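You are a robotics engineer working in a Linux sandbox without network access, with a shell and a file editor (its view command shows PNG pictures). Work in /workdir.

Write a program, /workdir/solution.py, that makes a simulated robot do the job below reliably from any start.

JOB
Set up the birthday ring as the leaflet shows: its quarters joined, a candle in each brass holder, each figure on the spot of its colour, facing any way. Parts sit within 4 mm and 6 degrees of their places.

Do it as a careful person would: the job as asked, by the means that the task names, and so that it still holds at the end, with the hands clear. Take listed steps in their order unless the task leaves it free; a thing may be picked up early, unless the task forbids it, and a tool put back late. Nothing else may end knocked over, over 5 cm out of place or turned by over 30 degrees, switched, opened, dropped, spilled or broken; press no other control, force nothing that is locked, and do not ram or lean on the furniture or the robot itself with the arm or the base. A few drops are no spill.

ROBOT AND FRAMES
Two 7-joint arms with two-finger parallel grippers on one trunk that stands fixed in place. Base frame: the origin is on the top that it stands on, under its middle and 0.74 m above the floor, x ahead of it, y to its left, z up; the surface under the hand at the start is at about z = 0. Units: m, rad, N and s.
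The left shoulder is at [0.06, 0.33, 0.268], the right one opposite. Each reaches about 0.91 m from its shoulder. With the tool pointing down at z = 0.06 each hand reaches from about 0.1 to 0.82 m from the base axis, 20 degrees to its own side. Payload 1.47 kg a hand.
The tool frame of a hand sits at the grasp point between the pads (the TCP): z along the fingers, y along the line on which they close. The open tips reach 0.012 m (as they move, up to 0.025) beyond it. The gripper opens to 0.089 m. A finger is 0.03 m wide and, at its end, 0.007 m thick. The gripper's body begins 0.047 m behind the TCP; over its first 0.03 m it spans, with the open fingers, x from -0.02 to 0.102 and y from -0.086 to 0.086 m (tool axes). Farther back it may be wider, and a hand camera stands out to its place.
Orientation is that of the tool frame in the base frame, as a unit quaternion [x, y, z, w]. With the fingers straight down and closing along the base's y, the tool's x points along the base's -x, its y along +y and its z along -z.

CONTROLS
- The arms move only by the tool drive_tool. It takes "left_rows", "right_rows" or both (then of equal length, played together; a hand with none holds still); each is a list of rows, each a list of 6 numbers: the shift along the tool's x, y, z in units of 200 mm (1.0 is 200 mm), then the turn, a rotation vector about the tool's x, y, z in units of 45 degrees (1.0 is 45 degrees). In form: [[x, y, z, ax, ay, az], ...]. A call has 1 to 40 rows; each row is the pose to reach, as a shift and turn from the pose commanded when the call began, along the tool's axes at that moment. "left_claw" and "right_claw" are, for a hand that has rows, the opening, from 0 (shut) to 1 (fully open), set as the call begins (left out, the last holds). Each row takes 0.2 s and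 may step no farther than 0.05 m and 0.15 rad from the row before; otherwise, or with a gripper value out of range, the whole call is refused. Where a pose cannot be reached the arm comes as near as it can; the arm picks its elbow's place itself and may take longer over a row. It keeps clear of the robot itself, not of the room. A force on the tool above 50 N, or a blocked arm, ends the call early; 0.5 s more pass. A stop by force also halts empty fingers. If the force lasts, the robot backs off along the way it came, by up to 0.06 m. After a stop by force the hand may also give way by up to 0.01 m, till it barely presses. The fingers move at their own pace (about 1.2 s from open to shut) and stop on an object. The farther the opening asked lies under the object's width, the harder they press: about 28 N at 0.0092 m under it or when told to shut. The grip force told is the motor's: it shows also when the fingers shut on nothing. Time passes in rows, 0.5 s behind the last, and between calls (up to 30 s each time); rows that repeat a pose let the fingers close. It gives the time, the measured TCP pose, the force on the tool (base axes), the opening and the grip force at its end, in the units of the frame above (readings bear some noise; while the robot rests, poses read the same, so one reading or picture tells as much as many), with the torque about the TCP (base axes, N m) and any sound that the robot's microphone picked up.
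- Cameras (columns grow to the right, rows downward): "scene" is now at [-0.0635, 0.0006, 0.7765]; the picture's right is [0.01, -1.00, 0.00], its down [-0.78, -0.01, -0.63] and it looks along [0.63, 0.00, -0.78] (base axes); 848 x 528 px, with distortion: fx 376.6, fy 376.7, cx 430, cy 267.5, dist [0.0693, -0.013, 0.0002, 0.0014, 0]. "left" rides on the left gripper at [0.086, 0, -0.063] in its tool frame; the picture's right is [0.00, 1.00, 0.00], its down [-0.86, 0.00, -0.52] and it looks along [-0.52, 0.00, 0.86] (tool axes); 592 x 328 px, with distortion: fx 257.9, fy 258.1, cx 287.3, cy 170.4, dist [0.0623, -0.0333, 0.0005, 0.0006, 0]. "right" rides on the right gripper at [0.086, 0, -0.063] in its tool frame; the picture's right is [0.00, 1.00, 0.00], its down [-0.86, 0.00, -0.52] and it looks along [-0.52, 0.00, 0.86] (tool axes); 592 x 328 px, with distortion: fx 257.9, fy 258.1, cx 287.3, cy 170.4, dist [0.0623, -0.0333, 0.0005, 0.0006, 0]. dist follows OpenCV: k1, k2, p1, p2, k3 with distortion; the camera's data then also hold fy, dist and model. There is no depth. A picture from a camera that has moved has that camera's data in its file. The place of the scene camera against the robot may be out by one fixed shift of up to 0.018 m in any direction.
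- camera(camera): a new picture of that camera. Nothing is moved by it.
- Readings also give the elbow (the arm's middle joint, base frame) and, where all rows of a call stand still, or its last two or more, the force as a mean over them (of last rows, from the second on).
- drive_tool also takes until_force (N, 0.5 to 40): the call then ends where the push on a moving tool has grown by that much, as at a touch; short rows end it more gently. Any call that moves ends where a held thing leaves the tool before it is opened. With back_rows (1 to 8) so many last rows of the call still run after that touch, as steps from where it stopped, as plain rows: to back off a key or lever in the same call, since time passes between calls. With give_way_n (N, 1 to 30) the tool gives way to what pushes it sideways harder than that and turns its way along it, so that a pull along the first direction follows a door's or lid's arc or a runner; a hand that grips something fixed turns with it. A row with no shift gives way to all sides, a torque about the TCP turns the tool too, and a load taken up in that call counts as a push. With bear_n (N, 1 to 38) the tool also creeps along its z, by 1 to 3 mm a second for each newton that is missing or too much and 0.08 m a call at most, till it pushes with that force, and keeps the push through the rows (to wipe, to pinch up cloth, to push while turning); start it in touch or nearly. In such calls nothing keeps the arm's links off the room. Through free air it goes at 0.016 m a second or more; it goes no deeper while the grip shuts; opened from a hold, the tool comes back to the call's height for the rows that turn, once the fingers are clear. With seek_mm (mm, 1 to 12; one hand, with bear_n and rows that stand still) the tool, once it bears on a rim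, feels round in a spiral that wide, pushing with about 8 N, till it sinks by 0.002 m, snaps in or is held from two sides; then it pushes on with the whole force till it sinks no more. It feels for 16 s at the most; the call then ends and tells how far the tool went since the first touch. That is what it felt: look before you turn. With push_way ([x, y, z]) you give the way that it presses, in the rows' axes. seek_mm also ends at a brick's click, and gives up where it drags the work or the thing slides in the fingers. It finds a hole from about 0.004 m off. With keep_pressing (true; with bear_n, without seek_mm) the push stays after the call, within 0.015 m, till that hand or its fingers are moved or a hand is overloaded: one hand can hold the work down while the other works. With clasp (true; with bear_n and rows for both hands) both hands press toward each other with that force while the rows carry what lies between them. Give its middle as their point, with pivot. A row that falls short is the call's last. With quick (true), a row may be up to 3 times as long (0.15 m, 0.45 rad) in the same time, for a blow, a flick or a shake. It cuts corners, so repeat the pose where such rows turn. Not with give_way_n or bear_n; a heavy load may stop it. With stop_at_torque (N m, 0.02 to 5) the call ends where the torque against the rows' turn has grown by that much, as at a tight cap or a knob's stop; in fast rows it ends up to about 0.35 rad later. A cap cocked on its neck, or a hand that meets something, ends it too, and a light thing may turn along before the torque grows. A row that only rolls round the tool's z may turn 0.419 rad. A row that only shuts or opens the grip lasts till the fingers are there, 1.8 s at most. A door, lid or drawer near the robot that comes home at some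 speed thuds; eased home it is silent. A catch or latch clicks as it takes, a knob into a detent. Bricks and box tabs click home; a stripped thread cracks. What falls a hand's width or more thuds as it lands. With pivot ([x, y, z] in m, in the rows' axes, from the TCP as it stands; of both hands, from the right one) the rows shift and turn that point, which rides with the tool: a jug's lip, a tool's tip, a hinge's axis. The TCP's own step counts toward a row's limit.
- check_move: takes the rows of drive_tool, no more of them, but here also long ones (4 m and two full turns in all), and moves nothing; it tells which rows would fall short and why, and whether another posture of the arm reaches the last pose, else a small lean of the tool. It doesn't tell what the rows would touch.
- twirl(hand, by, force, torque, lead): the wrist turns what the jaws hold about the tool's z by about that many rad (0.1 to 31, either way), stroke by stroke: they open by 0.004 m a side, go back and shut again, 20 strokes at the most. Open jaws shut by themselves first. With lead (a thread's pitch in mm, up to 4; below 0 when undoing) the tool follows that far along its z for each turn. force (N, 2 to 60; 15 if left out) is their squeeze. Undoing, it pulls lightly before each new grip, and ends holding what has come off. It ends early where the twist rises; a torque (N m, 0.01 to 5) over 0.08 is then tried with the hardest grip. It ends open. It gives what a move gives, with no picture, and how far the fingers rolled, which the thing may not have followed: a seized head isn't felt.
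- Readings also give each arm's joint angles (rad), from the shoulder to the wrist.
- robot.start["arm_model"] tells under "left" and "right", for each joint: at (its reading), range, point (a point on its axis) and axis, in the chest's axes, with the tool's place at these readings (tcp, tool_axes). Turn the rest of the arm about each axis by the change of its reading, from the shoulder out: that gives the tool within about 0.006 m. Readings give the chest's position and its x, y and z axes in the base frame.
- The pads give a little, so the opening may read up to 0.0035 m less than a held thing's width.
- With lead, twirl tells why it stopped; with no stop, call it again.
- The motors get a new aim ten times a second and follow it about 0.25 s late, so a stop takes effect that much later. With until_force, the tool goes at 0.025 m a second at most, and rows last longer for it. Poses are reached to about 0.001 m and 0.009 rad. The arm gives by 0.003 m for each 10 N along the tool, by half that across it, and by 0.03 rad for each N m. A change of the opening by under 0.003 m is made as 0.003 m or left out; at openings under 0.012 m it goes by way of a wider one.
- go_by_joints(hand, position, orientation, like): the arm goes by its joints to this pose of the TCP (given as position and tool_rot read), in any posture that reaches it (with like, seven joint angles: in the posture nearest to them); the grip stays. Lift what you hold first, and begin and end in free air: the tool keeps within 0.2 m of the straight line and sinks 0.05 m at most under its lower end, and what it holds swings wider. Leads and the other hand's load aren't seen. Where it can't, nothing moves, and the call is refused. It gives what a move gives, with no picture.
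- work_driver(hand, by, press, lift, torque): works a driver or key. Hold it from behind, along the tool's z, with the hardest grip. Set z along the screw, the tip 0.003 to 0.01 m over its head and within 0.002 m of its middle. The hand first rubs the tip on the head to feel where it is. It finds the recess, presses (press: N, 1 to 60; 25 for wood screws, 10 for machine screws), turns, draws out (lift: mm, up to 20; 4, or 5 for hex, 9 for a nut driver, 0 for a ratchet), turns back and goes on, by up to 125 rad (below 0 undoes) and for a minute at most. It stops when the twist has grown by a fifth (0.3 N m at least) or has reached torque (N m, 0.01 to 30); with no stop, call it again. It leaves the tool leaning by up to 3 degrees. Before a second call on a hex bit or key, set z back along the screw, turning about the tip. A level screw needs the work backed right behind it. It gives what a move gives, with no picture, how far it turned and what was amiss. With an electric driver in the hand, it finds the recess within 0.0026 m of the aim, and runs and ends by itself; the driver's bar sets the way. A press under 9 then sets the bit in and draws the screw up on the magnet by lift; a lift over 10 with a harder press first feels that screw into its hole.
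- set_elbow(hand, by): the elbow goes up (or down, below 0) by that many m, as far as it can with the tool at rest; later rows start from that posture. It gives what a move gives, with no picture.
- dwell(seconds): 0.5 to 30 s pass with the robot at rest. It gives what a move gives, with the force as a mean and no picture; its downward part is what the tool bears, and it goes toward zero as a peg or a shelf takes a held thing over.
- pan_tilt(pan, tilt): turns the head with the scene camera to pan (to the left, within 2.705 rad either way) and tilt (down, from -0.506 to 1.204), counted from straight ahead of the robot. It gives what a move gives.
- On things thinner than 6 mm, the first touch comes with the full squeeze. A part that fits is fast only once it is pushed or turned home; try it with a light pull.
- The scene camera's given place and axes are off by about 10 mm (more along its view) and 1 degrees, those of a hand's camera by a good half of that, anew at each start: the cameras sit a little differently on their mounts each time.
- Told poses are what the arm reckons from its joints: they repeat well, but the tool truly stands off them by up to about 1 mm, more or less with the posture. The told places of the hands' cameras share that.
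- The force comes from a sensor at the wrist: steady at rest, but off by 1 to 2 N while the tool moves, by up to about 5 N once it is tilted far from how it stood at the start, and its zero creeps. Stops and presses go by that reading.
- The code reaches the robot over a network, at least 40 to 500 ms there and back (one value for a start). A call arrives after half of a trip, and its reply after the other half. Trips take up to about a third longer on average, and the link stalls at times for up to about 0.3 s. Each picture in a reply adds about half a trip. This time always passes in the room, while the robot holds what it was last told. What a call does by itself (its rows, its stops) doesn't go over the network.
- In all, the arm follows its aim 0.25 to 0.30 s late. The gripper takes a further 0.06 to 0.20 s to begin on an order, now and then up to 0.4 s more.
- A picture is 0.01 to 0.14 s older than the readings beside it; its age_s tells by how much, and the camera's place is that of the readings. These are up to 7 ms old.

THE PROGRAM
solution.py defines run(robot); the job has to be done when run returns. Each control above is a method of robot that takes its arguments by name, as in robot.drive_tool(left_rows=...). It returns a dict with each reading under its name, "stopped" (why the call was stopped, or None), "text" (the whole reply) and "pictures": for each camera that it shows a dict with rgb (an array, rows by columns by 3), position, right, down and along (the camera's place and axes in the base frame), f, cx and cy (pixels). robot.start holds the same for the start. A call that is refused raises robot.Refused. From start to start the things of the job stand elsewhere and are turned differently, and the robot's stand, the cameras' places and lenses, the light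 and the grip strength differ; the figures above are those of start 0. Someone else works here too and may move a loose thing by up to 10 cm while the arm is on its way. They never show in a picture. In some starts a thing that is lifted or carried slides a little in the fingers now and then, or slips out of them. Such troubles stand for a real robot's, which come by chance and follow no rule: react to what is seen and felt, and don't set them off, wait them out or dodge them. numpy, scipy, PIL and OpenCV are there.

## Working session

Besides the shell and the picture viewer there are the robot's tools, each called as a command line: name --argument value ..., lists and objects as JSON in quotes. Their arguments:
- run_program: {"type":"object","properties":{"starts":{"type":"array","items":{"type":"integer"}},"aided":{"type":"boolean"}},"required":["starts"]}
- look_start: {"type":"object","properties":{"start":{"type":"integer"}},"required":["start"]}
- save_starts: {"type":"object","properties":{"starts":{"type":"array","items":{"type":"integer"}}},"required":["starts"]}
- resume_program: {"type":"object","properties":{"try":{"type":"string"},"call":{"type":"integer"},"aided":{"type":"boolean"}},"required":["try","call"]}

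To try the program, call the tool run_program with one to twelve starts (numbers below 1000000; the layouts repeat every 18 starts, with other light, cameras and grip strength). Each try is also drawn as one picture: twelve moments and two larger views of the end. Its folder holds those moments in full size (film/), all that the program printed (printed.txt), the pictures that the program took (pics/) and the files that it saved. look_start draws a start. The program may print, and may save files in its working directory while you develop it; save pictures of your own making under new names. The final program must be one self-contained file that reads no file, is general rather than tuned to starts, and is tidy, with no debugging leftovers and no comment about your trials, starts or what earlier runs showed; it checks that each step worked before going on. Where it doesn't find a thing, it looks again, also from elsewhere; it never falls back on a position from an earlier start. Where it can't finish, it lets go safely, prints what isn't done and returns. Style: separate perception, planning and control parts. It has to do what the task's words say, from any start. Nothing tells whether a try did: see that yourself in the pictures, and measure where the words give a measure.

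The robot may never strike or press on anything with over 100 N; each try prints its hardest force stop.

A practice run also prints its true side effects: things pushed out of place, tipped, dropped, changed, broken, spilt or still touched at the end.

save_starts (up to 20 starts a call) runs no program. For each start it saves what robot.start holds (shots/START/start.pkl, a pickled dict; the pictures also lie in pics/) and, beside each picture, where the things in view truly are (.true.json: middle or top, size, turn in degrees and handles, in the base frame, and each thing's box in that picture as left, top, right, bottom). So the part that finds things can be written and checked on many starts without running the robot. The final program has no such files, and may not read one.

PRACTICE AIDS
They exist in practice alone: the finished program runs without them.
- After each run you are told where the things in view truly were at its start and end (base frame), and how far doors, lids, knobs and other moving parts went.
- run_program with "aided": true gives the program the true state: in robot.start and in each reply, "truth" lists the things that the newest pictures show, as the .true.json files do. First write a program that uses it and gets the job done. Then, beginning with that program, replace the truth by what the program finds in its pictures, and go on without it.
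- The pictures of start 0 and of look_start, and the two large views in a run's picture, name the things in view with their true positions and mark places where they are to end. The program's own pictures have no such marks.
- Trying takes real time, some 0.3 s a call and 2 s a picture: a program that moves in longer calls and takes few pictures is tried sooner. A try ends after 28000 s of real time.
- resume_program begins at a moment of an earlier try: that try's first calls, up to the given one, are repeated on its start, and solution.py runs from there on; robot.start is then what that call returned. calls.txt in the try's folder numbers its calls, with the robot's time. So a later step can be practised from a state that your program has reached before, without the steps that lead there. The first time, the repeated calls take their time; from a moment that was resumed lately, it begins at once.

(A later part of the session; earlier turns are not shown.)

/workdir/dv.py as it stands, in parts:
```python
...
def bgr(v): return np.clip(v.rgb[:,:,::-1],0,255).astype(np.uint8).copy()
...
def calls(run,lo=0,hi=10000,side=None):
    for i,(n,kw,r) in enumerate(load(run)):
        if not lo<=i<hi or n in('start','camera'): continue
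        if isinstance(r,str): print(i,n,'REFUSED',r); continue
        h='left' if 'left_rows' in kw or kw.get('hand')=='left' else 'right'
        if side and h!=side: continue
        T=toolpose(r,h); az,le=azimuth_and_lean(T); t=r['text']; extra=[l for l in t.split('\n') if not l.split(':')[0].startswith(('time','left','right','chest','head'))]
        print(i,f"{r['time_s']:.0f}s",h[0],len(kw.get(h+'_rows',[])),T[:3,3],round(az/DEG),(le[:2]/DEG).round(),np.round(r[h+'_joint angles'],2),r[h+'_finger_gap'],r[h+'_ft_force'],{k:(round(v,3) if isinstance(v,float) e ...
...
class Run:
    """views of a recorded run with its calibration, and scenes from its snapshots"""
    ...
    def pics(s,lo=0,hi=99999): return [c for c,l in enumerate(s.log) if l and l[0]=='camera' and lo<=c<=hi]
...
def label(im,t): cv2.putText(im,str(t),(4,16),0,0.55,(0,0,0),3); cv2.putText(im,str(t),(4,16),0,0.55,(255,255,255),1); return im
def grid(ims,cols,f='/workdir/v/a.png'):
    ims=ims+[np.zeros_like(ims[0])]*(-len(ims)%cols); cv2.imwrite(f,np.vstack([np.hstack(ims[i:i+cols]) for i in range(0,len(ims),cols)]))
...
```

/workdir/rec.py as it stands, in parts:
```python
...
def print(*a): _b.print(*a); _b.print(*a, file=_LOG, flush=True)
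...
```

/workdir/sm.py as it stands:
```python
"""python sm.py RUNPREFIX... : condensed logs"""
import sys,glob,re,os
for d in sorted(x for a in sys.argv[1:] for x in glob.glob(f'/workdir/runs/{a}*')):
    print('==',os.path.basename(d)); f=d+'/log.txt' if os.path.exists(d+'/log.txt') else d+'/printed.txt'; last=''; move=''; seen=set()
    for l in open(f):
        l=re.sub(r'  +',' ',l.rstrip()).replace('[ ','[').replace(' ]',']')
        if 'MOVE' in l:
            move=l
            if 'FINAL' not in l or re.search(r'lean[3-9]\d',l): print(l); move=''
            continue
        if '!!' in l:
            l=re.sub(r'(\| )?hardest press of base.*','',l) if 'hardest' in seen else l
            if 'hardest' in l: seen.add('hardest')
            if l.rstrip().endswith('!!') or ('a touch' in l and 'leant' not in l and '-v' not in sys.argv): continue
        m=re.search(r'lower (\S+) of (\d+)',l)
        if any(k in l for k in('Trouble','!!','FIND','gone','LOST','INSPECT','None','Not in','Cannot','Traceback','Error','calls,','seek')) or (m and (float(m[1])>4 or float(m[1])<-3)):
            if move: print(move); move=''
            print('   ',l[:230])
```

```bash
cd /workdir && awk -F'[][]' '$2>=183 && $2<=302' runs/024_start82/log.txt | grep -v sweep | cut -c1-200; python -c "
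from dv import *
calls('024_start82',184,196)" | cut -c1-260
```

```text
[183]     refit fish (-0.1 0.1 -0.0)(0.2 -0.2 -0.2) 0.91
[183] MOVE holder l c9.1 (g1.2 p1.6 r0.2) w21 [0.564 0.436 0.035] az-85 lean36 -> [0.526 0.075 0.035] az91 lean36 tilt77 t=341
[188]     refit holder (0.5 -0.3 -0.0)(-0.8 0.2 -0.9) 0.82
[190]     refit holder (0.1 1.0 -0.0)(-0.5 -0.1 0.1) 0.80
[201]     refit star (0.1 0.1 0.4)(0.0 0.6 -0.2) 0.81
[201]     refit lighthouse (0.1 -0.1 0.5)(-0.8 -0.1 -0.2) 0.72
[201]     refit holder (0.1 -0.1 0.1)(-0.4 0.1 -0.0) 0.82
[201]     refit holder (-0.5 -0.7 0.0)(2.7 0.2 -0.2) 0.77
[201] MOVE holder l c10.6 (g1.2 p1.6 r0.2) w21 [0.564 0.436 0.035] az-86 lean38 -> [0.526 0.075 0.035] az91 lean36 tilt77 t=372
[207]     refit holder (0.1 -1.0 -0.1)(-0.8 -0.3 0.8) 0.82
[209]     refit holder (0.5 0.5 -0.2)(-0.8 -0.1 0.0) 0.78
[221]     refit star (0.1 -0.2 0.3)(-0.4 0.3 0.2) 0.81
[221]     refit lighthouse (0.2 0.0 0.4)(-0.1 -0.1 -0.5) 0.71
[221]     refit holder (0.3 0.2 0.1)(0.8 -0.8 0.0) 0.84
[221]     refit holder (-0.6 0.5 0.0)(3.1 0.3 -0.2) 0.77
[221] MOVE holder l c12.4 (g1.2 p1.8 r0.2) w21 [0.564 0.435 0.036] az-86 lean39 -> [0.526 0.075 0.035] az91 lean36 tilt77 t=408
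[227]     refit holder (0.4 -1.4 -0.1)(-0.6 -0.1 0.1) 0.80
[229]     refit holder (-0.2 0.2 -0.2)(-0.7 -0.2 0.5) 0.73
[241]     refit star (0.0 0.2 0.3)(0.5 -0.1 -0.5) 0.83
[241]     refit lighthouse (-0.0 0.0 0.4)(-0.1 0.0 1.3) 0.71
[241]     refit holder (-0.0 -0.1 0.1)(-0.1 0.5 -0.0) 0.82
[241]     refit holder (-0.3 1.2 -0.2)(1.8 0.4 -0.8) 0.77
[241] MOVE holder l c14.2 (g1.2 p2.1 r0.2) w21 [0.564 0.435 0.036] az-86 lean39 -> [0.526 0.075 0.035] az91 lean36 tilt77 t=444
[247]     refit holder (0.5 -1.1 -0.1)(-0.7 -0.1 0.2) 0.81
[249]     refit holder (-0.2 -0.5 -0.3)(-0.3 -0.5 1.9) 0.75
[261]     refit star (0.0 0.1 0.4)(0.1 -0.1 0.1) 0.83
[261]     refit lighthouse (-0.0 0.1 0.4)(0.1 0.0 -0.2) 0.71
[261]     refit holder (-0.0 -0.0 0.1)(-0.3 0.4 -0.0) 0.84
[261]     refit holder (-0.2 1.8 -0.2)(1.1 0.7 -2.2) 0.76
[261] MOVE holder l c15.9 (g1.2 p2.3 r0.2) w21 [0.564 0.435 0.036] az-86 lean40 -> [0.526 0.075 0.035] az91 lean36 tilt77 t=479
[267]     refit holder (0.3 -1.8 -0.1)(-0.9 -0.2 0.5) 0.80
[269]     refit holder (0.0 0.2 -0.3)(-0.7 -0.3 0.9) 0.72
[273]     held (0.1 0.5 0.0)(-0.6 0.1 -0.9) 0.75
[280]     held (-1.1 0.2 1.8)(1.2 6.4 0.2) 0.81
[287]     held (-0.0 0.0 -0.2)(0.1 -0.5 0.0) 0.84
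[289]     lower 1.4 of 0 gap 0.0207 off (-2.0 -1.5)
[292]     refit holder (-1.4 0.8 -0.1)(-0.8 1.0 -0.5) 0.86
[301]     refit house (-0.2 0.1 0.2)(0.1 -0.3 0.3) 0.87
[301]     refit holder (-0.1 -0.0 -0.5)(3.0 -3.4 1.2) 0.82
[301] MOVE holder l c4.1 (g0.0 p0.9 r0.0) w21 [0.529 0.09  0.032] az46 lean14 -> [0.566 0.112 0.032] az30 lean60 tilt0 t=549
184 347s l 0 [0.3813 0.1404 0.1588] -30 [-0. -1.] [ 0.53 -0.25  0.01  2.52 -0.01  0.85  0.02] 0.0219 [0.1, -0.2, -0.5] {'hand': 'left', 'position': [0.3812296702261476, 0.14041697160501904, 0.1584271867480895], 'like': [0.529, -0.24032497511904324, 0.007, 2.50
185 349s l 0 [0.5757 0.3857 0.1569] -83 [ 34. -17.] [ 0.08  0.14 -0.    2.2  -0.96  0.77 -0.67] 0.0216 [-0.6, 1.2, -2.2] {'hand': 'left', 'position': [0.5751325923834001, 0.3853808373100757, 0.1563750246375942], 'like': [0.07486149920105205, 0.1438532081132338
186 350s l 0 [0.5629 0.3861 0.1086] -85 [ 34. -13.] [ 0.08  0.24 -0.    2.21 -0.96  0.76 -0.66] 0.0216 [-0.6, 0.9, -1.9] {'hand': 'left', 'position': [0.5625906110061838, 0.38633651233276206, 0.10854019398893237], 'like': [0.07486149920105205, 0.23852088759643
187 351s l 1 [0.5618 0.387  0.1086] -85 [ 34. -13.] [ 0.08  0.23 -0.01  2.21 -0.96  0.76 -0.66] 0.0308 [-0.6, 0.9, -1.9] {'left_claw': 0.349} 
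189 355s l 2 [0.5626 0.4358 0.058 ] -86 [ 33. -13.] [ 0.02  0.35 -0.09  2.22 -1.12  0.59 -0.59] 0.0308 [-1.3, -2.6, -0.6] {'until_force': 4.0} 
191 356s l 1 [0.564  0.4359 0.0542] -86 [ 33. -13.] [ 0.01  0.36 -0.09  2.21 -1.11  0.59 -0.6 ] 0.0308 [0.6, -1.3, -2.6] {'until_force': 4.0} stopped in row 1 (left hand): the force on the tool changed by as much as was asked; the commanded pose now lies on th
192 360s l 3 [0.5632 0.3942 0.1097] -86 [ 33. -13.] [ 0.06  0.23 -0.01  2.22 -0.95  0.73 -0.71] 0.0308 [-0.8, 1.1, -1.9] {'until_force': 10} 
193 363s l 0 [0.5641 0.3924 0.1494] -113 [ 0. -0.] [-0.17  0.21  0.04  2.02 -0.01  0.91 -2.09] 0.0308 [-0.2, -0.1, -0.5] {'hand': 'left', 'position': [0.5641591284901112, 0.39199803253198023, 0.14883406056179038], 'like': [-0.11990274472834475, 0.2157017819467
194 364s l 1 [0.564  0.3924 0.1492] -113 [ 0. -0.] [-0.17  0.21  0.04  2.02 -0.01  0.91 -2.09] 0.0887 [-0.2, -0.1, -0.5] {'left_claw': 1.0} 
```

```bash
cd /workdir && python sm.py 024_start85 -v | cut -c1-200
```

```text
== 024_start85
    [62] FIND 17 views 54s
[103] MOVE holder l c1.1 (g0.0 p0.0 r0.0) w21 [0.663 0.074 0.042] az-28 lean1 -> [0.38 0.12 0.041] az-30 lean0 tilt0 t=182
[125] MOVE green r c3.3 (g0.0 p0.6 r0.3) w50 [0.652 -0.242 0.035] az80 lean10 -> [0.65 0.08 0.026] az-60 lean10 FINAL t=249
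    [144] !! draw off at 18.9 False (0.0 0.0 0.0) (0.2 -0.4 -0.8)
    [144] lower 18.9 of 20 gap 0.0514 off (-2.0 -1.2)
    [149] !! stopped in row 2 (right hand): it sank and bears again, or is held from two sides; the commanded pose is now the measured one
    [149] press seek_mm (2.4 1.4 -6.5) 2.9deg F(0.0 -0.9 0.9)
    [150] !! draw off at 11.1 False (0.0 0.0 0.0) (-0.5 -1.8 3.7)
    [150] lower 11.1 of 20 gap 0.0511 off (1.3 0.2)
    [156] !! draw off at 19.6 False (0.0 0.0 0.0) (0.1 -0.4 -0.3)
    [156] lower 19.6 of 20 gap 0.0511 off (-1.3 -1.2)
    [161] !! stopped in row 2 (right hand): it sank and bears again, or is held from two sides; the commanded pose is now the measured one
    [161] press seek_mm (0.5 -2.0 -10.5) 1.5deg F(-0.8 -0.6 1.5)
    [162] !! draw off at 9.4 False (0.0 0.0 0.0) (1.2 0.1 3.6)
    [162] lower 9.4 of 20 gap 0.0511 off (-0.8 -3.4)
    Trouble: the green has shifted too far in the fingers.
    [165] !! draw back right [0.649 0.084 0.057] az-60 lean6
[229] MOVE yellow r c1.3 (g0.0 p0.2 r0.1) w50 [0.459 -0.212 0.036] az-100 lean0 -> [0.611 -0.06 0.027] az33 lean0 FINAL t=427
    [233] sweep r 1/2 42.9s [-0.06 -0.04 0.35 2.39 0.02 0.79 2.01] (0.5 0.6 -0.3)(0.1 0.1 -0.0) !! joints off 0.35
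    [248] !! draw off at 19.2 False (0.0 0.0 0.0) (0.7 -0.5 -0.1)
    [248] lower 19.2 of 20 gap 0.0511 off (0.2 0.1)
    [253] press seek_mm (1.6 -0.8 -18.3) 0.7deg F(0.5 -1.7 3.6)
[330] MOVE star l c0.2 (g0.0 p0.0 r0.0) w12 [0.522 0.317 0.062] az-90 lean0 -> [0.443 0.025 0.061] az-41 lean0 FINAL t=646
    [336] refit star LOST
    [336] gone [('star', array([0.522, 0.318, 0.039]))]
    Trouble: the star is not where it was.
    [346] FIND 4 views 3s star:0.59@[0.522 0.317 0.039]/0
[346] MOVE star l c0.2 (g0.0 p0.0 r0.0) w12 [0.522 0.317 0.062] az90 lean0 -> [0.443 0.025 0.061] az-41 lean0 FINAL t=671
    [351] refit star LOST
    [351] gone [('star', array([0.523, 0.317, 0.039]))]
    Trouble: the star is not where it was.
    [361] FIND 4 views 3s star:0.60@[0.523 0.317 0.039]/0
[361] MOVE star l c2.0 (g1.5 p0.5 r0.0) w39 [0.523 0.317 0.069] az-0 lean0 -> [0.443 0.025 0.068] az-41 lean0 FINAL t=697
    [366] refit star LOST
    [366] gone [('star', array([0.522, 0.317, 0.039]))]
    Trouble: the star is not where it was.
    [376] FIND 4 views 3s star:0.52
    [409] FIND 14 views 2s star:0.76@[0.523 0.317 0.039]/0
[409] MOVE star l c2.5 (g0.0 p0.0 r0.0) w12 [0.523 0.317 0.062] az-90 lean0 -> [0.444 0.026 0.062] az-42 lean0 FINAL t=776
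    [415] refit star LOST
    [415] gone [('star', array([0.522, 0.317, 0.039]))]
    Trouble: the star is not where it was.
    [425] FIND 4 views 3s star:0.48
    [455] sweep r 1/1 3.3s [-0.05 -0.11 -0.14 1.96 -0.01 1.29 -0.2] (-0.5 -0.1 0.0)(0.1 -0.2 0.2) !! joints off 0.15
    [456] FIND 14 views 2s star:0.78@[0.523 0.317 0.039]/0
[456] MOVE star l c2.5 (g0.0 p0.0 r0.0) w12 [0.522 0.317 0.062] az90 lean0 -> [0.444 0.026 0.062] az-42 lean0 FINAL t=850
    [457] sweep r 1/1 3.3s [-0.05 -0.11 -0.14 1.96 -0.01 1.29 -0.2] (-0.3 0.0 -0.1)(0.1 -0.2 0.2) !! joints off 0.15
    [462] refit star LOST
    [462] gone [('star', array([0.523, 0.317, 0.039]))]
    Trouble: the star is not where it was.
    [472] FIND 4 views 2s star:0.25
    [504] FIND 14 views 2s star:0.76@[0.522 0.317 0.039]/0
[504] MOVE star r c2.2 (g0.0 p0.0 r0.0) w12 [0.522 0.311 0.06] az90 lean30 -> [0.44 0.022 0.061] az48 lean30 FINAL t=924
    [523] lower -22.7 of 14 gap 0.0119 off (-12.2 0.6)
[565] MOVE candle l c0.5 (g0.0 p0.1 r0.0) w12 [0.448 0.379 0.071] az13 lean0 -> [0.671 0.317 0.073] az-0 lean0 tilt0 t=1045
    Trouble: something is in the way above the candle.
[578] MOVE candle l c0.5 (g0.0 p0.0 r0.0) w12 [0.449 0.379 0.072] az-17 lean0 -> [0.671 0.317 0.073] az-0 lean0 tilt0 t=1068
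    Trouble: something is in the way above the candle.
[592] MOVE candle l c0.5 (g0.0 p0.0 r0.0) w12 [0.449 0.379 0.071] az-47 lean0 -> [0.671 0.317 0.073] az-0 lean0 tilt0 t=1093
[670] MOVE fish l c1.3 (g0.0 p0.0 r0.9) w12 [0.523 0.38 0.062] az-90 lean0 -> [0.663 0.038 0.063] az-27 lean0 FINAL t=1248
    [673] refit fish LOST
    [673] gone [('fish', array([0.523, 0.38 , 0.033]))]
    Trouble: the fish is not where it was.
    [682] sweep l 1/1 2.7s [0.06 0.09 -0.16 2.17 0.02 0.88 2.08] (0.1 0.4 0.6)(-0.1 0.1 -0.1) !! joints off 0.16
    [683] FIND 4 views 2s fish:0.72@[0.523 0.379 0.032]/0
[683] MOVE fish l c1.7 (g0.6 p0.1 r0.0) w12 [0.523 0.366 0.058] az90 lean20 -> [0.651 0.044 0.058] az-27 lean20 FINAL t=1266
    [704] refit fish LOST
    [704] gone [('fish', array([0.665, 0.036, 0.033]))]
    Trouble: the fish is not where it was.
    [714] FIND 4 views 3s fish:0.45
    [747] FIND 14 views 5s fish:0.31
    [756] FIND 4 views 3s fish:0.41
    [787] FIND 14 views 5s fish:0.17
[787] MOVE house l c4.0 (g1.8 p0.9 r0.0) w37 [0.574 0.412 0.059] az-68 lean20 -> [0.564 -0.073 0.065] az48 lean20 FINAL t=1434
    [791] refit house LOST
    [791] gone [('house', array([0.573, 0.418, 0.031]))]
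    Trouble: the house is not where it was.
    [803] FIND 4 views 2s house:0.76@[0.572 0.418 0.03]/1 fish:0.00
[803] MOVE house l c5.3 (g0.0 p1.6 r0.0) w12 [0.564 0.415 0.052] az23 lean51 -> [0.56 -0.068 0.058] az-87 lean50 FINAL t=1463
    [809] refit house LOST
    [809] gone [('house', array([0.572, 0.418, 0.031]))]
    Trouble: the house is not where it was.
    [825] FIND 4 views 2s house:0.73@[0.572 0.418 0.03]/0 fish:0.05
[825] MOVE house l c5.7 (g0.9 p1.7 r0.0) w12 [0.555 0.411 0.051] az-157 lean40 -> [0.569 -0.06 0.058] az63 lean40 FINAL t=1495
    [832] refit house LOST
    [832] gone [('house', array([0.572, 0.418, 0.031]))]
    Trouble: the house is not where it was.
    [847] FIND 4 views 2s house:0.74@[0.573 0.418 0.03]/0 fish:0.00
[847] MOVE house l c5.2 (g1.5 p0.1 r0.0) w37 [0.575 0.413 0.053] az-67 lean30 -> [0.555 -0.079 0.059] az-162 lean30 FINAL t=1528
    [851] refit house LOST
    [851] gone [('house', array([0.573, 0.418, 0.031]))]
    Trouble: the house is not where it was.
    [864] FIND 4 views 2s house:0.76@[0.572 0.418 0.03]/1 fish:0.00
[864] MOVE house l c5.8 (g1.8 p1.2 r0.0) w37 [0.576 0.408 0.056] az113 lean40 -> [0.551 -0.072 0.063] az-27 lean40 FINAL t=1554
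    [880] held None
    Trouble: the house does not sit in the fingers as it should.
    [884] held None
    [899] FIND 4 views 1s fish:0.12
[954] MOVE candle l c0.8 (g0.0 p0.0 r0.0) w12 [0.449 0.317 0.071] az-8 lean0 -> [0.646 0.092 0.088] az-27 lean0 FINAL t=1723
    [961] refit candle LOST
    [961] gone [('candle', array([0.448, 0.317, 0.049]))]
    Trouble: the candle is not where it was.
    [971] FIND 4 views 2s fish:0.05 candle:0.86@[0.448 0.317 0.049]/0
[971] MOVE candle l c0.1 (g0.0 p0.0 r0.0) w12 [0.448 0.317 0.071] az19 lean0 -> [0.646 0.092 0.088] az-27 lean0 FINAL t=1753
    [976] refit candle LOST
    [976] gone [('candle', array([0.449, 0.317, 0.049]))]
    Trouble: the candle is not where it was.
    [986] FIND 4 views 2s fish:0.05 candle:0.85@[0.448 0.317 0.049]/0
[986] MOVE candle l c0.1 (g0.0 p0.0 r0.0) w12 [0.448 0.317 0.071] az-44 lean0 -> [0.646 0.092 0.088] az-27 lean0 FINAL t=1781
    [991] refit candle LOST
    [991] gone [('candle', array([0.448, 0.317, 0.049]))]
    Trouble: the candle is not where it was.
    [1001] FIND 4 views 2s fish:0.05 candle:0.86@[0.448 0.317 0.049]/0
[1001] MOVE candle l c0.1 (g0.0 p0.0 r0.0) w12 [0.448 0.317 0.071] az52 lean0 -> [0.646 0.092 0.088] az-27 lean0 FINAL t=1809
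    [1010] held None
    Trouble: the fingers did not close on the candle as they should.
    [1021] FIND 4 views 2s fish:0.11
[1040] MOVE candle l c0.4 (g0.0 p0.0 r0.0) w12 [0.671 0.316 0.073] az-0 lean10 -> [0.612 -0.059 0.088] az-42 lean10 FINAL t=1881
    [1057] INSPECT
    [1071] FIND 5 views 3s fish:0.18
    [1079] FIND 4 views 3s fish:0.59@[0.607 -0.004 0.028]/180
    Not in place: fish.
    1082 calls, 352 pictures, 3073s real, cpu 203s
```

```bash
cd /workdir && cat src/d_view.py && cat src/c_colours.py | head -60
```

```text
TABLE_RGB = np.array([118.0, 148.0, 120.0])
LEVELS = 64


def colour_features(rgb):
    """Two log colour ratios and the log brightness."""
    logs = np.log(np.asarray(rgb, np.float32) + 12)
    return np.stack([logs[..., 0] - logs[..., 1], logs[..., 2] - logs[..., 1], logs.mean(-1)], -1)


@lru_cache(maxsize=None)
def colour_table():
    """For every colour code, how well it fits each material (0 to 1)."""
    levels = (np.arange(LEVELS) + 0.5) * 320 / LEVELS
    features = colour_features(np.stack(np.meshgrid(levels, levels, levels, indexing="ij"), -1))
    features = features.reshape(-1, 3)
    density = np.zeros((len(features), len(MATERIALS)), np.float32)
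    for material, mean, spread in COLOURS:
        root = np.zeros((3, 3))
        root[np.tril_indices(3)] = np.array(spread) / 1000
        distance = (((features - np.array(mean) / 1000) @ np.linalg.inv(root).T) ** 2).sum(1)
        density[:, MATERIAL[material]] += (1 + distance / 10) ** -6.5 / np.prod(np.diag(root))
    ranked = np.sort(density, axis=1)
    rival = np.where(density == ranked[:, -1:], ranked[:, -2:-1], ranked[:, -1:])
    return density / (density + 0.3 * rival + 0.05)


def colour_codes(rgb):
    level = np.clip(rgb * (LEVELS / 320), 0, LEVELS - 1).astype(np.int32)
    return (level[..., 0] * LEVELS + level[..., 1]) * LEVELS + level[..., 2]


def table_gain(rgb):
    """Channel gains that give the green table top its standard colour; None if little is seen."""
    small = cv2.blur(rgb, (5, 5))[::4, ::4].reshape(-1, 3)
    features, standard = colour_features(small), colour_features(TABLE_RGB)
    green = -(features[:, 0] + features[:, 1]) / 2
    table = ((green > 0.09) & (green < 0.32) & (np.abs(features[:, 0] - features[:, 1]) < 0.28)
             & (features[:, 2] > standard[2] - 0.6))
    return TABLE_RGB / np.median(small[table], axis=0) if table.mean() > 0.02 else None


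class Camera:
    """A hand camera's corrections: its place on the mount, its arm's offset and its colours."""

    def __init__(self):
        self.mounts = []
        self.correction = np.eye(4)
        self.offset = np.zeros(3)
        self.gain = np.ones(3)

    @property
    def mount(self):
        """The camera's told pose in the tool frame, as a mean that is free of the readings' noise."""
        mean = np.mean(self.mounts, axis=0)
        return pose(mean[:3, 3], Rotation.from_matrix(mean[:3, :3]).as_matrix())


class View:
    """An undistorted, colour-balanced picture with the poses of its camera and of the hand."""

    def __init__(self, picture, camera, tool, gap):
        self.camera, self.gap = camera, gap
        axes = np.array([picture["right"], picture["down"], picture["along"]]).T
        self.told = pose(picture["position"], Rotation.from_matrix(axes).as_matrix())
        camera.mounts.append(inverse(tool) @ self.told)
        self.told_tool = self.told @ inverse(camera.mount)
        self.focal = np.float32([picture["f"], picture.get("fy", picture["f"])])
        self.centre = np.float32([picture["cx"], picture["cy"]])
        matrix = np.diag([*self.focal, 1])
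        matrix[:2, 2] = self.centre
        rgb = np.asarray(picture["rgb"], np.float32)
        self.size = np.int16(rgb.shape[1::-1])
        maps = cv2.initUndistortRectifyMap(matrix, np.array(picture.get("dist", np.zeros(5))),
                                           None, matrix, self.size.tolist(), cv2.CV_32FC1)
        rgb = cv2.remap(rgb, *maps, cv2.INTER_CUBIC)
        gain = table_gain(np.maximum(rgb, 0))
        if gain is not None:
            camera.gain = gain
        self.rgb = cv2.GaussianBlur(np.maximum(rgb * camera.gain, 0).astype(np.float32), (0, 0), 0.6)
        self.codes = colour_codes(self.rgb)
        self.valid = ((maps[0] > 2) & (maps[0] < self.size[0] - 3)
                      & (maps[1] > 2) & (maps[1] < self.size[1] - 3))
        self.valid[[0, -1]] = self.valid[:, [0, -1]] = False

    @property
    def T(self):
        return shifted(self.told @ self.camera.correction, self.camera.offset)

    @property
    def tool(self):
        return shifted(self.told_tool, self.camera.offset)

    @property
    def fingers(self):
        return hand_shape(round(self.gap / MM), True), self.tool

    def project(self, points):
        """Pixels and depths of points in the base frame."""
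        T = self.T.astype(points.dtype)
        local = (points - T[:3, 3]) @ T[:3, :3]
        depth = np.maximum(local[..., 2], 1e-3)
        return local[..., :2] / depth[..., None] * self.focal + self.centre, depth

    def pixels(self, points):
        """Row and column of each point; what lies outside goes to the border, which isn't valid."""
        uv = np.clip(self.project(points)[0] + 0.5, 0, self.size - 1).astype(np.int32)
        return uv[..., 1], uv[..., 0]

    def shows(self, point):
        return self.valid[self.pixels(point)] and not self.hidden(point[None], ())[0]

    def would_frame(self, tool, point):
        """Whether a point would lie well inside the picture with the hand at another pose."""
        uv, depth = self.project(apply(self.tool @ inverse(tool), point))
        return depth > 0.05 and (np.abs(uv / self.size - 0.5) < 0.38).all()

    def cover(self, shape, T, grow=0):
        """The mask of the pixels that a shape covers."""
        mask = np.zeros(self.valid.shape, np.uint8)
        local, near = inverse(self.T) @ T, 0.02
        for corners in shape.solid_corners:
            corners = apply(local, corners)
            front, back = corners[corners[:, 2] >= near, None], corners[corners[:, 2] < near]
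            if len(front):
                cuts = front + (back - front) * (front[..., 2:] - near) / (front - back)[..., 2:]
                points = np.concatenate([front[:, 0], cuts.reshape(-1, 3)])
                uv = points[:, :2] / points[:, 2:] * self.focal + self.centre
                cv2.fillConvexPoly(mask, cv2.convexHull(uv.round().astype(np.int32)), 1)
        return cv2.dilate(mask, np.ones((2 * grow + 1,) * 2, np.uint8)) > 0

    def explained(self, shape, T):
        """The pixels on and beside a shape that show one of its colours."""
        fits = colour_table()[:, np.unique(shape.materials)].max(1)[self.codes] > 0.2
        return self.cover(shape, T, 2) & (cv2.dilate(fits.astype(np.uint8), np.ones((3, 3), np.uint8)) > 0)

    def cast(self, points, things):
        """What the rays to points meet first, of the (shape, pose) pairs: its depth in ray lengths and its material."""
        origin = self.T[:3, 3]
        rays = points - origin
        depths, materials = np.full(len(points), np.inf), np.full(len(points), MATERIAL["table"])
        for shape, T in [self.fingers, *things]:
            towards = apply(T, shape.middle) - origin
            near = np.flatnonzero(np.linalg.norm(np.cross(unit(rays), towards), axis=1) < shape.radius)
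            if len(near):
                depth, material = shape.cast(apply(inverse(T), origin), rays[near] @ T[:3, :3])
                first = depth < depths[near]
                depths[near[first]], materials[near[first]] = depth[first], material[first]
        return depths, materials

    def hidden(self, points, occluders):
        """Which points lie behind the fingers or behind one of the other (shape, pose) pairs."""
        return self.cast(points, occluders)[0] < 0.995


# =============================================================================
# Perception: fitting a shape's outline to the edges in the pictures
# =============================================================================

EDGE_BIAS = 0.5


@dataclass
class Outline:
    """Points on a shape's visible outline, in its own frame, with the material just inside."""
    points: np.ndarray
    tangents: np.ndarray
    materials: np.ndarray


def visible_outline(view, shape, T, occluders, most=260):
    origin = apply(inverse(T), view.T[:3, 3])
    rays = shape.edge_points - origin
    first, second = shape.edge_normals
    rim = ((first * rays).sum(1) * (second * rays).sum(1) < 0) & (
        shape.edge_materials != MATERIAL["hole"]) & view.valid[view.pixels(apply(T, shape.edge_points))]
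    rim = np.flatnonzero(rim)
    rim = rim[::1 + len(rim) // (2 * most)]
    rays, tangents, materials = rays[rim], shape.edge_tangents[rim], shape.edge_materials[rim]
    outward = np.cross(rays, tangents)
    sense = np.sign((outward * (first + second)[rim]).sum(1, keepdims=True))
    step = unit(outward) * sense * np.linalg.norm(rays, axis=1, keepdims=True) / view.focal[0]
    keep = np.ones(len(rim), bool)
    for offset in (-1.8, -0.3, 0.3, 1.8):
        keep &= (shape.cast(origin, rays + offset * step)[1] == materials) == (offset < 0)
    for offset in (-2, 2):
        keep &= ~view.hidden(apply(T, origin + rays + offset * step), occluders)
    return Outline(shape.edge_points[rim][keep], (tangents * sense)[keep], materials[keep])


def match_outline(view, outline, T, reach):
    """Finds the picture's edge across each outline point, within reach pixels.

    Returns the points, the pixels that each moves per metre of shift, the
    pixels by which it should move, and how surely its edge was found.
    """
    points = apply(T, outline.points)
    uv, depth = view.project(points)
    plane = unit(np.cross(points - view.T[:3, 3], outline.tangents @ T[:3, :3].T))
    across = plane @ view.T[:3, :2]
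    gradient = plane * (view.focal[0] / depth / np.linalg.norm(across, axis=1))[:, None]
    offsets = np.arange(-reach - 2, reach + 2.1, 0.5)
    grid = (uv[:, None] + unit(across)[:, None] * offsets[:, None]).astype(np.float32)
    rgb = cv2.remap(view.rgb, grid[..., 0], grid[..., 1], cv2.INTER_LINEAR,
                    borderMode=cv2.BORDER_REPLICATE)
    own = colour_table()[colour_codes(rgb), outline.materials[:, None]]
    before, after = rgb[:, 2:-6], rgb[:, 6:-2]
    contrast = np.linalg.norm((colour_features(after) - colour_features(before)) * (1, 1, 0.45), axis=2)
    inside, outside = np.maximum(own[:, :-8], own[:, 1:-7]), np.minimum(own[:, 8:], own[:, 7:-1])
    evidence = np.sqrt(contrast) * np.sqrt(inside) * (1.15 - outside)
    best = (evidence * (1 - 0.35 * (offsets[4:-4] / reach) ** 2)).argmax(1)
    rows = np.arange(len(best))
    window = rgb[rows[:, None], best[:, None] + np.arange(9)]
    change = window[:, 7:].mean(1) - window[:, :2].mean(1)
    slope = np.maximum(np.einsum("nkc,nc->nk", np.diff(window, axis=1), change), 0) ** 2
    fine = (slope * (np.arange(8) - 3.5)).sum(1) / (slope.sum(1) + 1e-9) * 0.5
    return points, gradient, offsets[4:-4][best] + fine, np.clip(evidence[rows, best] / 0.4 - 0.3, 0, 1)


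def edge_equations(view, outline, T, reach, about):
    """Weighted rows (shift, turn about a point) and targets that move an outline onto its edges.

    Blur lets a whole outline seem a little wider or narrower, so that share is taken out.
    """
    points, gradient, miss, sureness = match_outline(view, outline, T, reach)
    weight = np.sqrt(sureness / (1 + (miss / (0.3 * reach)) ** 2) / (1 + len(points) / 60)) / 0.35
    rows = np.c_[gradient, np.cross(points - about, gradient), miss]
    share = 1 - (1 + (weight ** 2).sum() * EDGE_BIAS ** 2) ** -0.5
    rows = (rows - share * (weight ** 2 @ rows) / ((weight ** 2).sum() + 1e-9)) * weight[:, None]
    return rows[:, :6], rows[:, 6]


def fit_pose(views, shape, T, sigma, frame=None, occluders=(), reaches=(6, 4, 2.5, 1.5)):
    """The pose that fits the outline best.

    sigma tells how far T may be off: three shifts and three turns in the given
    frame (by default the base's axes at the shape's middle).
    """
    frame = pose(apply(T, shape.middle)) if frame is None else frame
    axes, about = np.kron(np.eye(2), frame[:3, :3]), frame[:3, 3]
    prior, moved = np.diag(1 / np.array(sigma) ** 2), np.zeros(6)
    for reach in reaches:
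        outlines = [visible_outline(view, shape, T, occluders) for view in views]
        seen = [pair for pair in zip(views, outlines) if len(pair[1].points) > 5]
        for _ in range(2 if seen else 0):
            rows, targets = map(np.concatenate, zip(*[
                edge_equations(view, outline, T, reach, about) for view, outline in seen]))
            rows = rows @ axes
            step = np.linalg.solve(rows.T @ rows + prior, rows.T @ targets - prior @ moved)
            moved += step
            shift, turn = np.split(axes @ step, 2)
            T, about = shifted(turned(T, turn, about), shift), about + shift
    return T


def colour_match(views, shape, T, occluders=(), absent=False):
    """The share of a shape's visible area that has the right colour, and that area in whole views.

    With absent, the right colour is that of what lies behind the shape.
    """
    pick = slice(None, None, 1 + len(shape.face_points) // 500)
    local, materials = shape.face_points[pick], shape.face_materials[pick]
    points, right, visible, whole = apply(T, local), 0, 0, 1e-9
    for view in views:
        origin = apply(inverse(T), view.T[:3, 3])
        facing = (unit(origin - local) * shape.face_normals[pick]).sum(1)
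        rows, columns = view.pixels(points)
        whole += facing.clip(0).sum() / len(views)
        seen = np.flatnonzero((facing > 0.1) & view.valid[rows, columns] & (materials != MATERIAL["hole"]))
        if len(seen) >= 8:
            seen = seen[(shape.cast(origin, local[seen] - origin)[0] > 0.998)
                        & ~view.hidden(points[seen], occluders)]
            wanted = view.cast(points[seen], occluders)[1] if absent else materials[seen]
            right += facing[seen] @ colour_table()[view.codes[rows[seen], columns[seen]], wanted]
            visible += facing[seen].sum()
    return right / (visible + 1.0), visible / whole


def edge_match(views, shape, T, occluders):
    """The share of a shape's visible outline that has an edge in the pictures."""
    found, length = 0, 3.0
    for view in views:
        outline = visible_outline(view, shape, T, occluders)
        if len(outline.points):
            _, _, miss, sureness = match_outline(view, outline, T, 3)
            found += (sureness / (1 + (miss / 1.5) ** 4)).sum()
            length += len(miss)
    return found / length


def agreement(views, shape, T, occluders=()):
    """How well the pictures bear out a pose, from 0 to 1: by its colours and by its edges."""
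    return np.sqrt(colour_match(views, shape, T, occluders)[0] * edge_match(views, shape, T, occluders))


def absence(views, shape, T, occluders):
    """By how much the colours at a shape's place fit what lies behind it better than the shape."""
    return colour_match(views, shape, T, occluders, True)[0] - colour_match(views, shape, T, occluders)[0]


def fit_held(view, shape, held, slack, occluders):
    """A held part's pose in the tool frame, or None.

    One picture hardly tells a shift along its line of sight, so the part is taken
    to have sunk or turned in the fingers only where it clearly is not as expected;
    slack tells how far it may have sunk.
    """
    closing = view.tool[:3, 1]
    level = unit(np.cross(closing, UP))
    pinch = pose(apply(view.tool, (0, 0, 0.018)), np.c_[level, closing, np.cross(level, closing)])
    expected = view.tool @ held

    def fit(start, aside, sink, turn):
        T = fit_pose([view], shape, start, (aside, 0.5 * MM, sink, 0.7 * DEG, turn, 1 * DEG),
                     pinch, occluders, (8, 5, 3, 2, 1.5))
        return agreement([view], shape, T, occluders), T, *difference(expected, T, pinch[:3, 3])

    score, T, shift, _ = fit(expected, 0.9 * MM, 0.4 * MM, 0.6 * DEG)
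    if slack:
        score -= 0.06 * max(0, shift / MM - 1.5)
    if slack and score < 0.72:
        for share, degrees in itertools.product((0, 0.3, 0.6, 1), (0, -9, 9, -22, 22)):
            start = shifted(turned(expected, closing * degrees * DEG, pinch[:3, 3]), -share * slack * UP)
            other_score, other, shift, turn = fit(start, 0.1 * MM, slack / 4, 4 * DEG if degrees else 0.6 * DEG)
            other_score -= 0.03 + 0.002 * shift / MM + 0.003 * turn / DEG + 0.03 * bool(degrees)
            if other_score > score:
                score, T = other_score, other
    return inverse(view.tool) @ T if score > 0.34 else None

# =============================================================================
# Perception: colours and views
# =============================================================================

# The materials' colours as clusters of colour_features, in thousandths: the
# mean, and the lower triangle of the covariance's Cholesky root.
COLOURS = (
    ("red", (667, -232, 4511), (128, -20, 108, -47, -13, 215)),
    ("red", (841, -173, 4489), (83, -15, 62, -71, 115, 159)),
    ("green", (-483, -602, 4270), (136, 20, 52, -53, 87, 171)),
    ("green", (-583, -493, 4735), (52, 38, 60, 32, 51, 100)),
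    ("blue", (-328, 297, 4235), (144, -72, 54, 85, 50, 194)),
    ("blue", (-385, 380, 4781), (66, -11, 35, -5, -23, 109)),
    ("yellow", (164, -972, 4935), (27, -39, 116, -50, 38, 120)),
    ("yellow", (215, -1113, 4497), (32, -47, 155, -64, -12, 191)),
    ("orange", (445, -629, 4914), (59, -38, 69, -40, 14, 103)),
    ("orange", (562, -787, 4544), (44, -59, 74, -69, 3, 144)),
    ("pink", (448, 150, 5162), (45, 3, 30, -76, 39, 106)),
    ("pink", (461, 64, 4824), (75, 44, 61, -2, 22, 167)),
    ("purple", (337, 544, 4861), (38, 51, 61, -7, 13, 84)),
    ("purple", (326, 383, 4450), (63, 70, 84, -42, -12, 157)),
    ("white", (-5, -109, 4932), (48, -19, 34, 77, -8, 158)),
    ("white", (-24, -64, 5394), (27, -16, 32, -47, 73, 119)),
    ("brass", (138, -704, 4928), (76, -94, 84, -217, 45, 165)),
    ("brass", (77, -831, 4287), (94, -51, 184, 11, 113, 194)),
    ("brass", (281, -1071, 4476), (37, -33, 72, 11, 35, 166)),
    ("brass", (354, -1817, 4113), (45, -185, 157, -97, 45, 98)),
    ("brass", (1029, -920, 3903), (235, -3, 201, -189, 51, 109)),
    ("brass", (-438, -1230, 3926), (116, -10, 214, 55, 68, 134)),
    ("brass", (-261, -148, 3991), (114, -139, 169, 97, 91, 143)),
    ("brass", (-150, -330, 3780), (90, -90, 80, 8, 8, 230)),
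    ("brass", (243, -689, 3556), (100, -118, 103, -83, -26, 240)),
    ("bore", (544, -911, 3324), (82, 118, 276, -67, -186, 79)),
    ("bore", (460, -1400, 3790), (100, -100, 224, -50, -130, 160)),
    ("bore", (330, -1150, 4250), (80, -100, 150, -100, 20, 200)),
    ("wax", (256, -1021, 4674), (32, -8, 54, -61, -13, 118)),
    ("wax", (225, -854, 4756), (37, -43, 89, -83, -20, 153)),
    ("wax", (222, -940, 4350), (28, -10, 75, -30, -60, 340)),
    ("brown", (252, -324, 4514), (68, -45, 71, -167, 207, 169)),
    ("wood", (162, -339, 4723), (36, -13, 44, -30, 21, 215)),
    ("board", (72, -263, 5232), (29, -17, 30, -45, 45, 117)),
    ("board", (41, -332, 4605), (38, -16, 35, 4, 34, 148)),
    ("table", (-206, -186, 4960), (22, 4, 22, 19, 27, 103)),
    ("table", (-197, -180, 4621), (25, 4, 23, -10, -12, 135)),
    ("floor", (74, -177, 4901), (36, -27, 32, -72, -3, 143)),
    ("black", (-14, -83, 3940), (37, -10, 48, -15, 54, 180)),
    ("black", (-12, -208, 4564), (126, -60, 114, -134, 154, 336)),
)
```

```bash
cd /workdir && python - <<'E'
from dv import *
R=Run('024_start85'); ims=[]
for c in (336,351,673,704,791,961,334,523-2,1079):
    c=max(R.pics(0,c)); ims.append(label(bgr(R[c]),f'{c} {R[c].side}')); ims.append(label(cv2.imread(R.M[c]),f'{c} raw'))
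grid(ims[0::2],3); grid(ims[1::2],3,'v/b.png')
print({h:c.gain for h,c in R.cams.items()})
E
```

```text
{'left': array([0.9866, 0.9847, 0.9423]), 'right': array([0.9233, 0.9496, 0.9262])}
```

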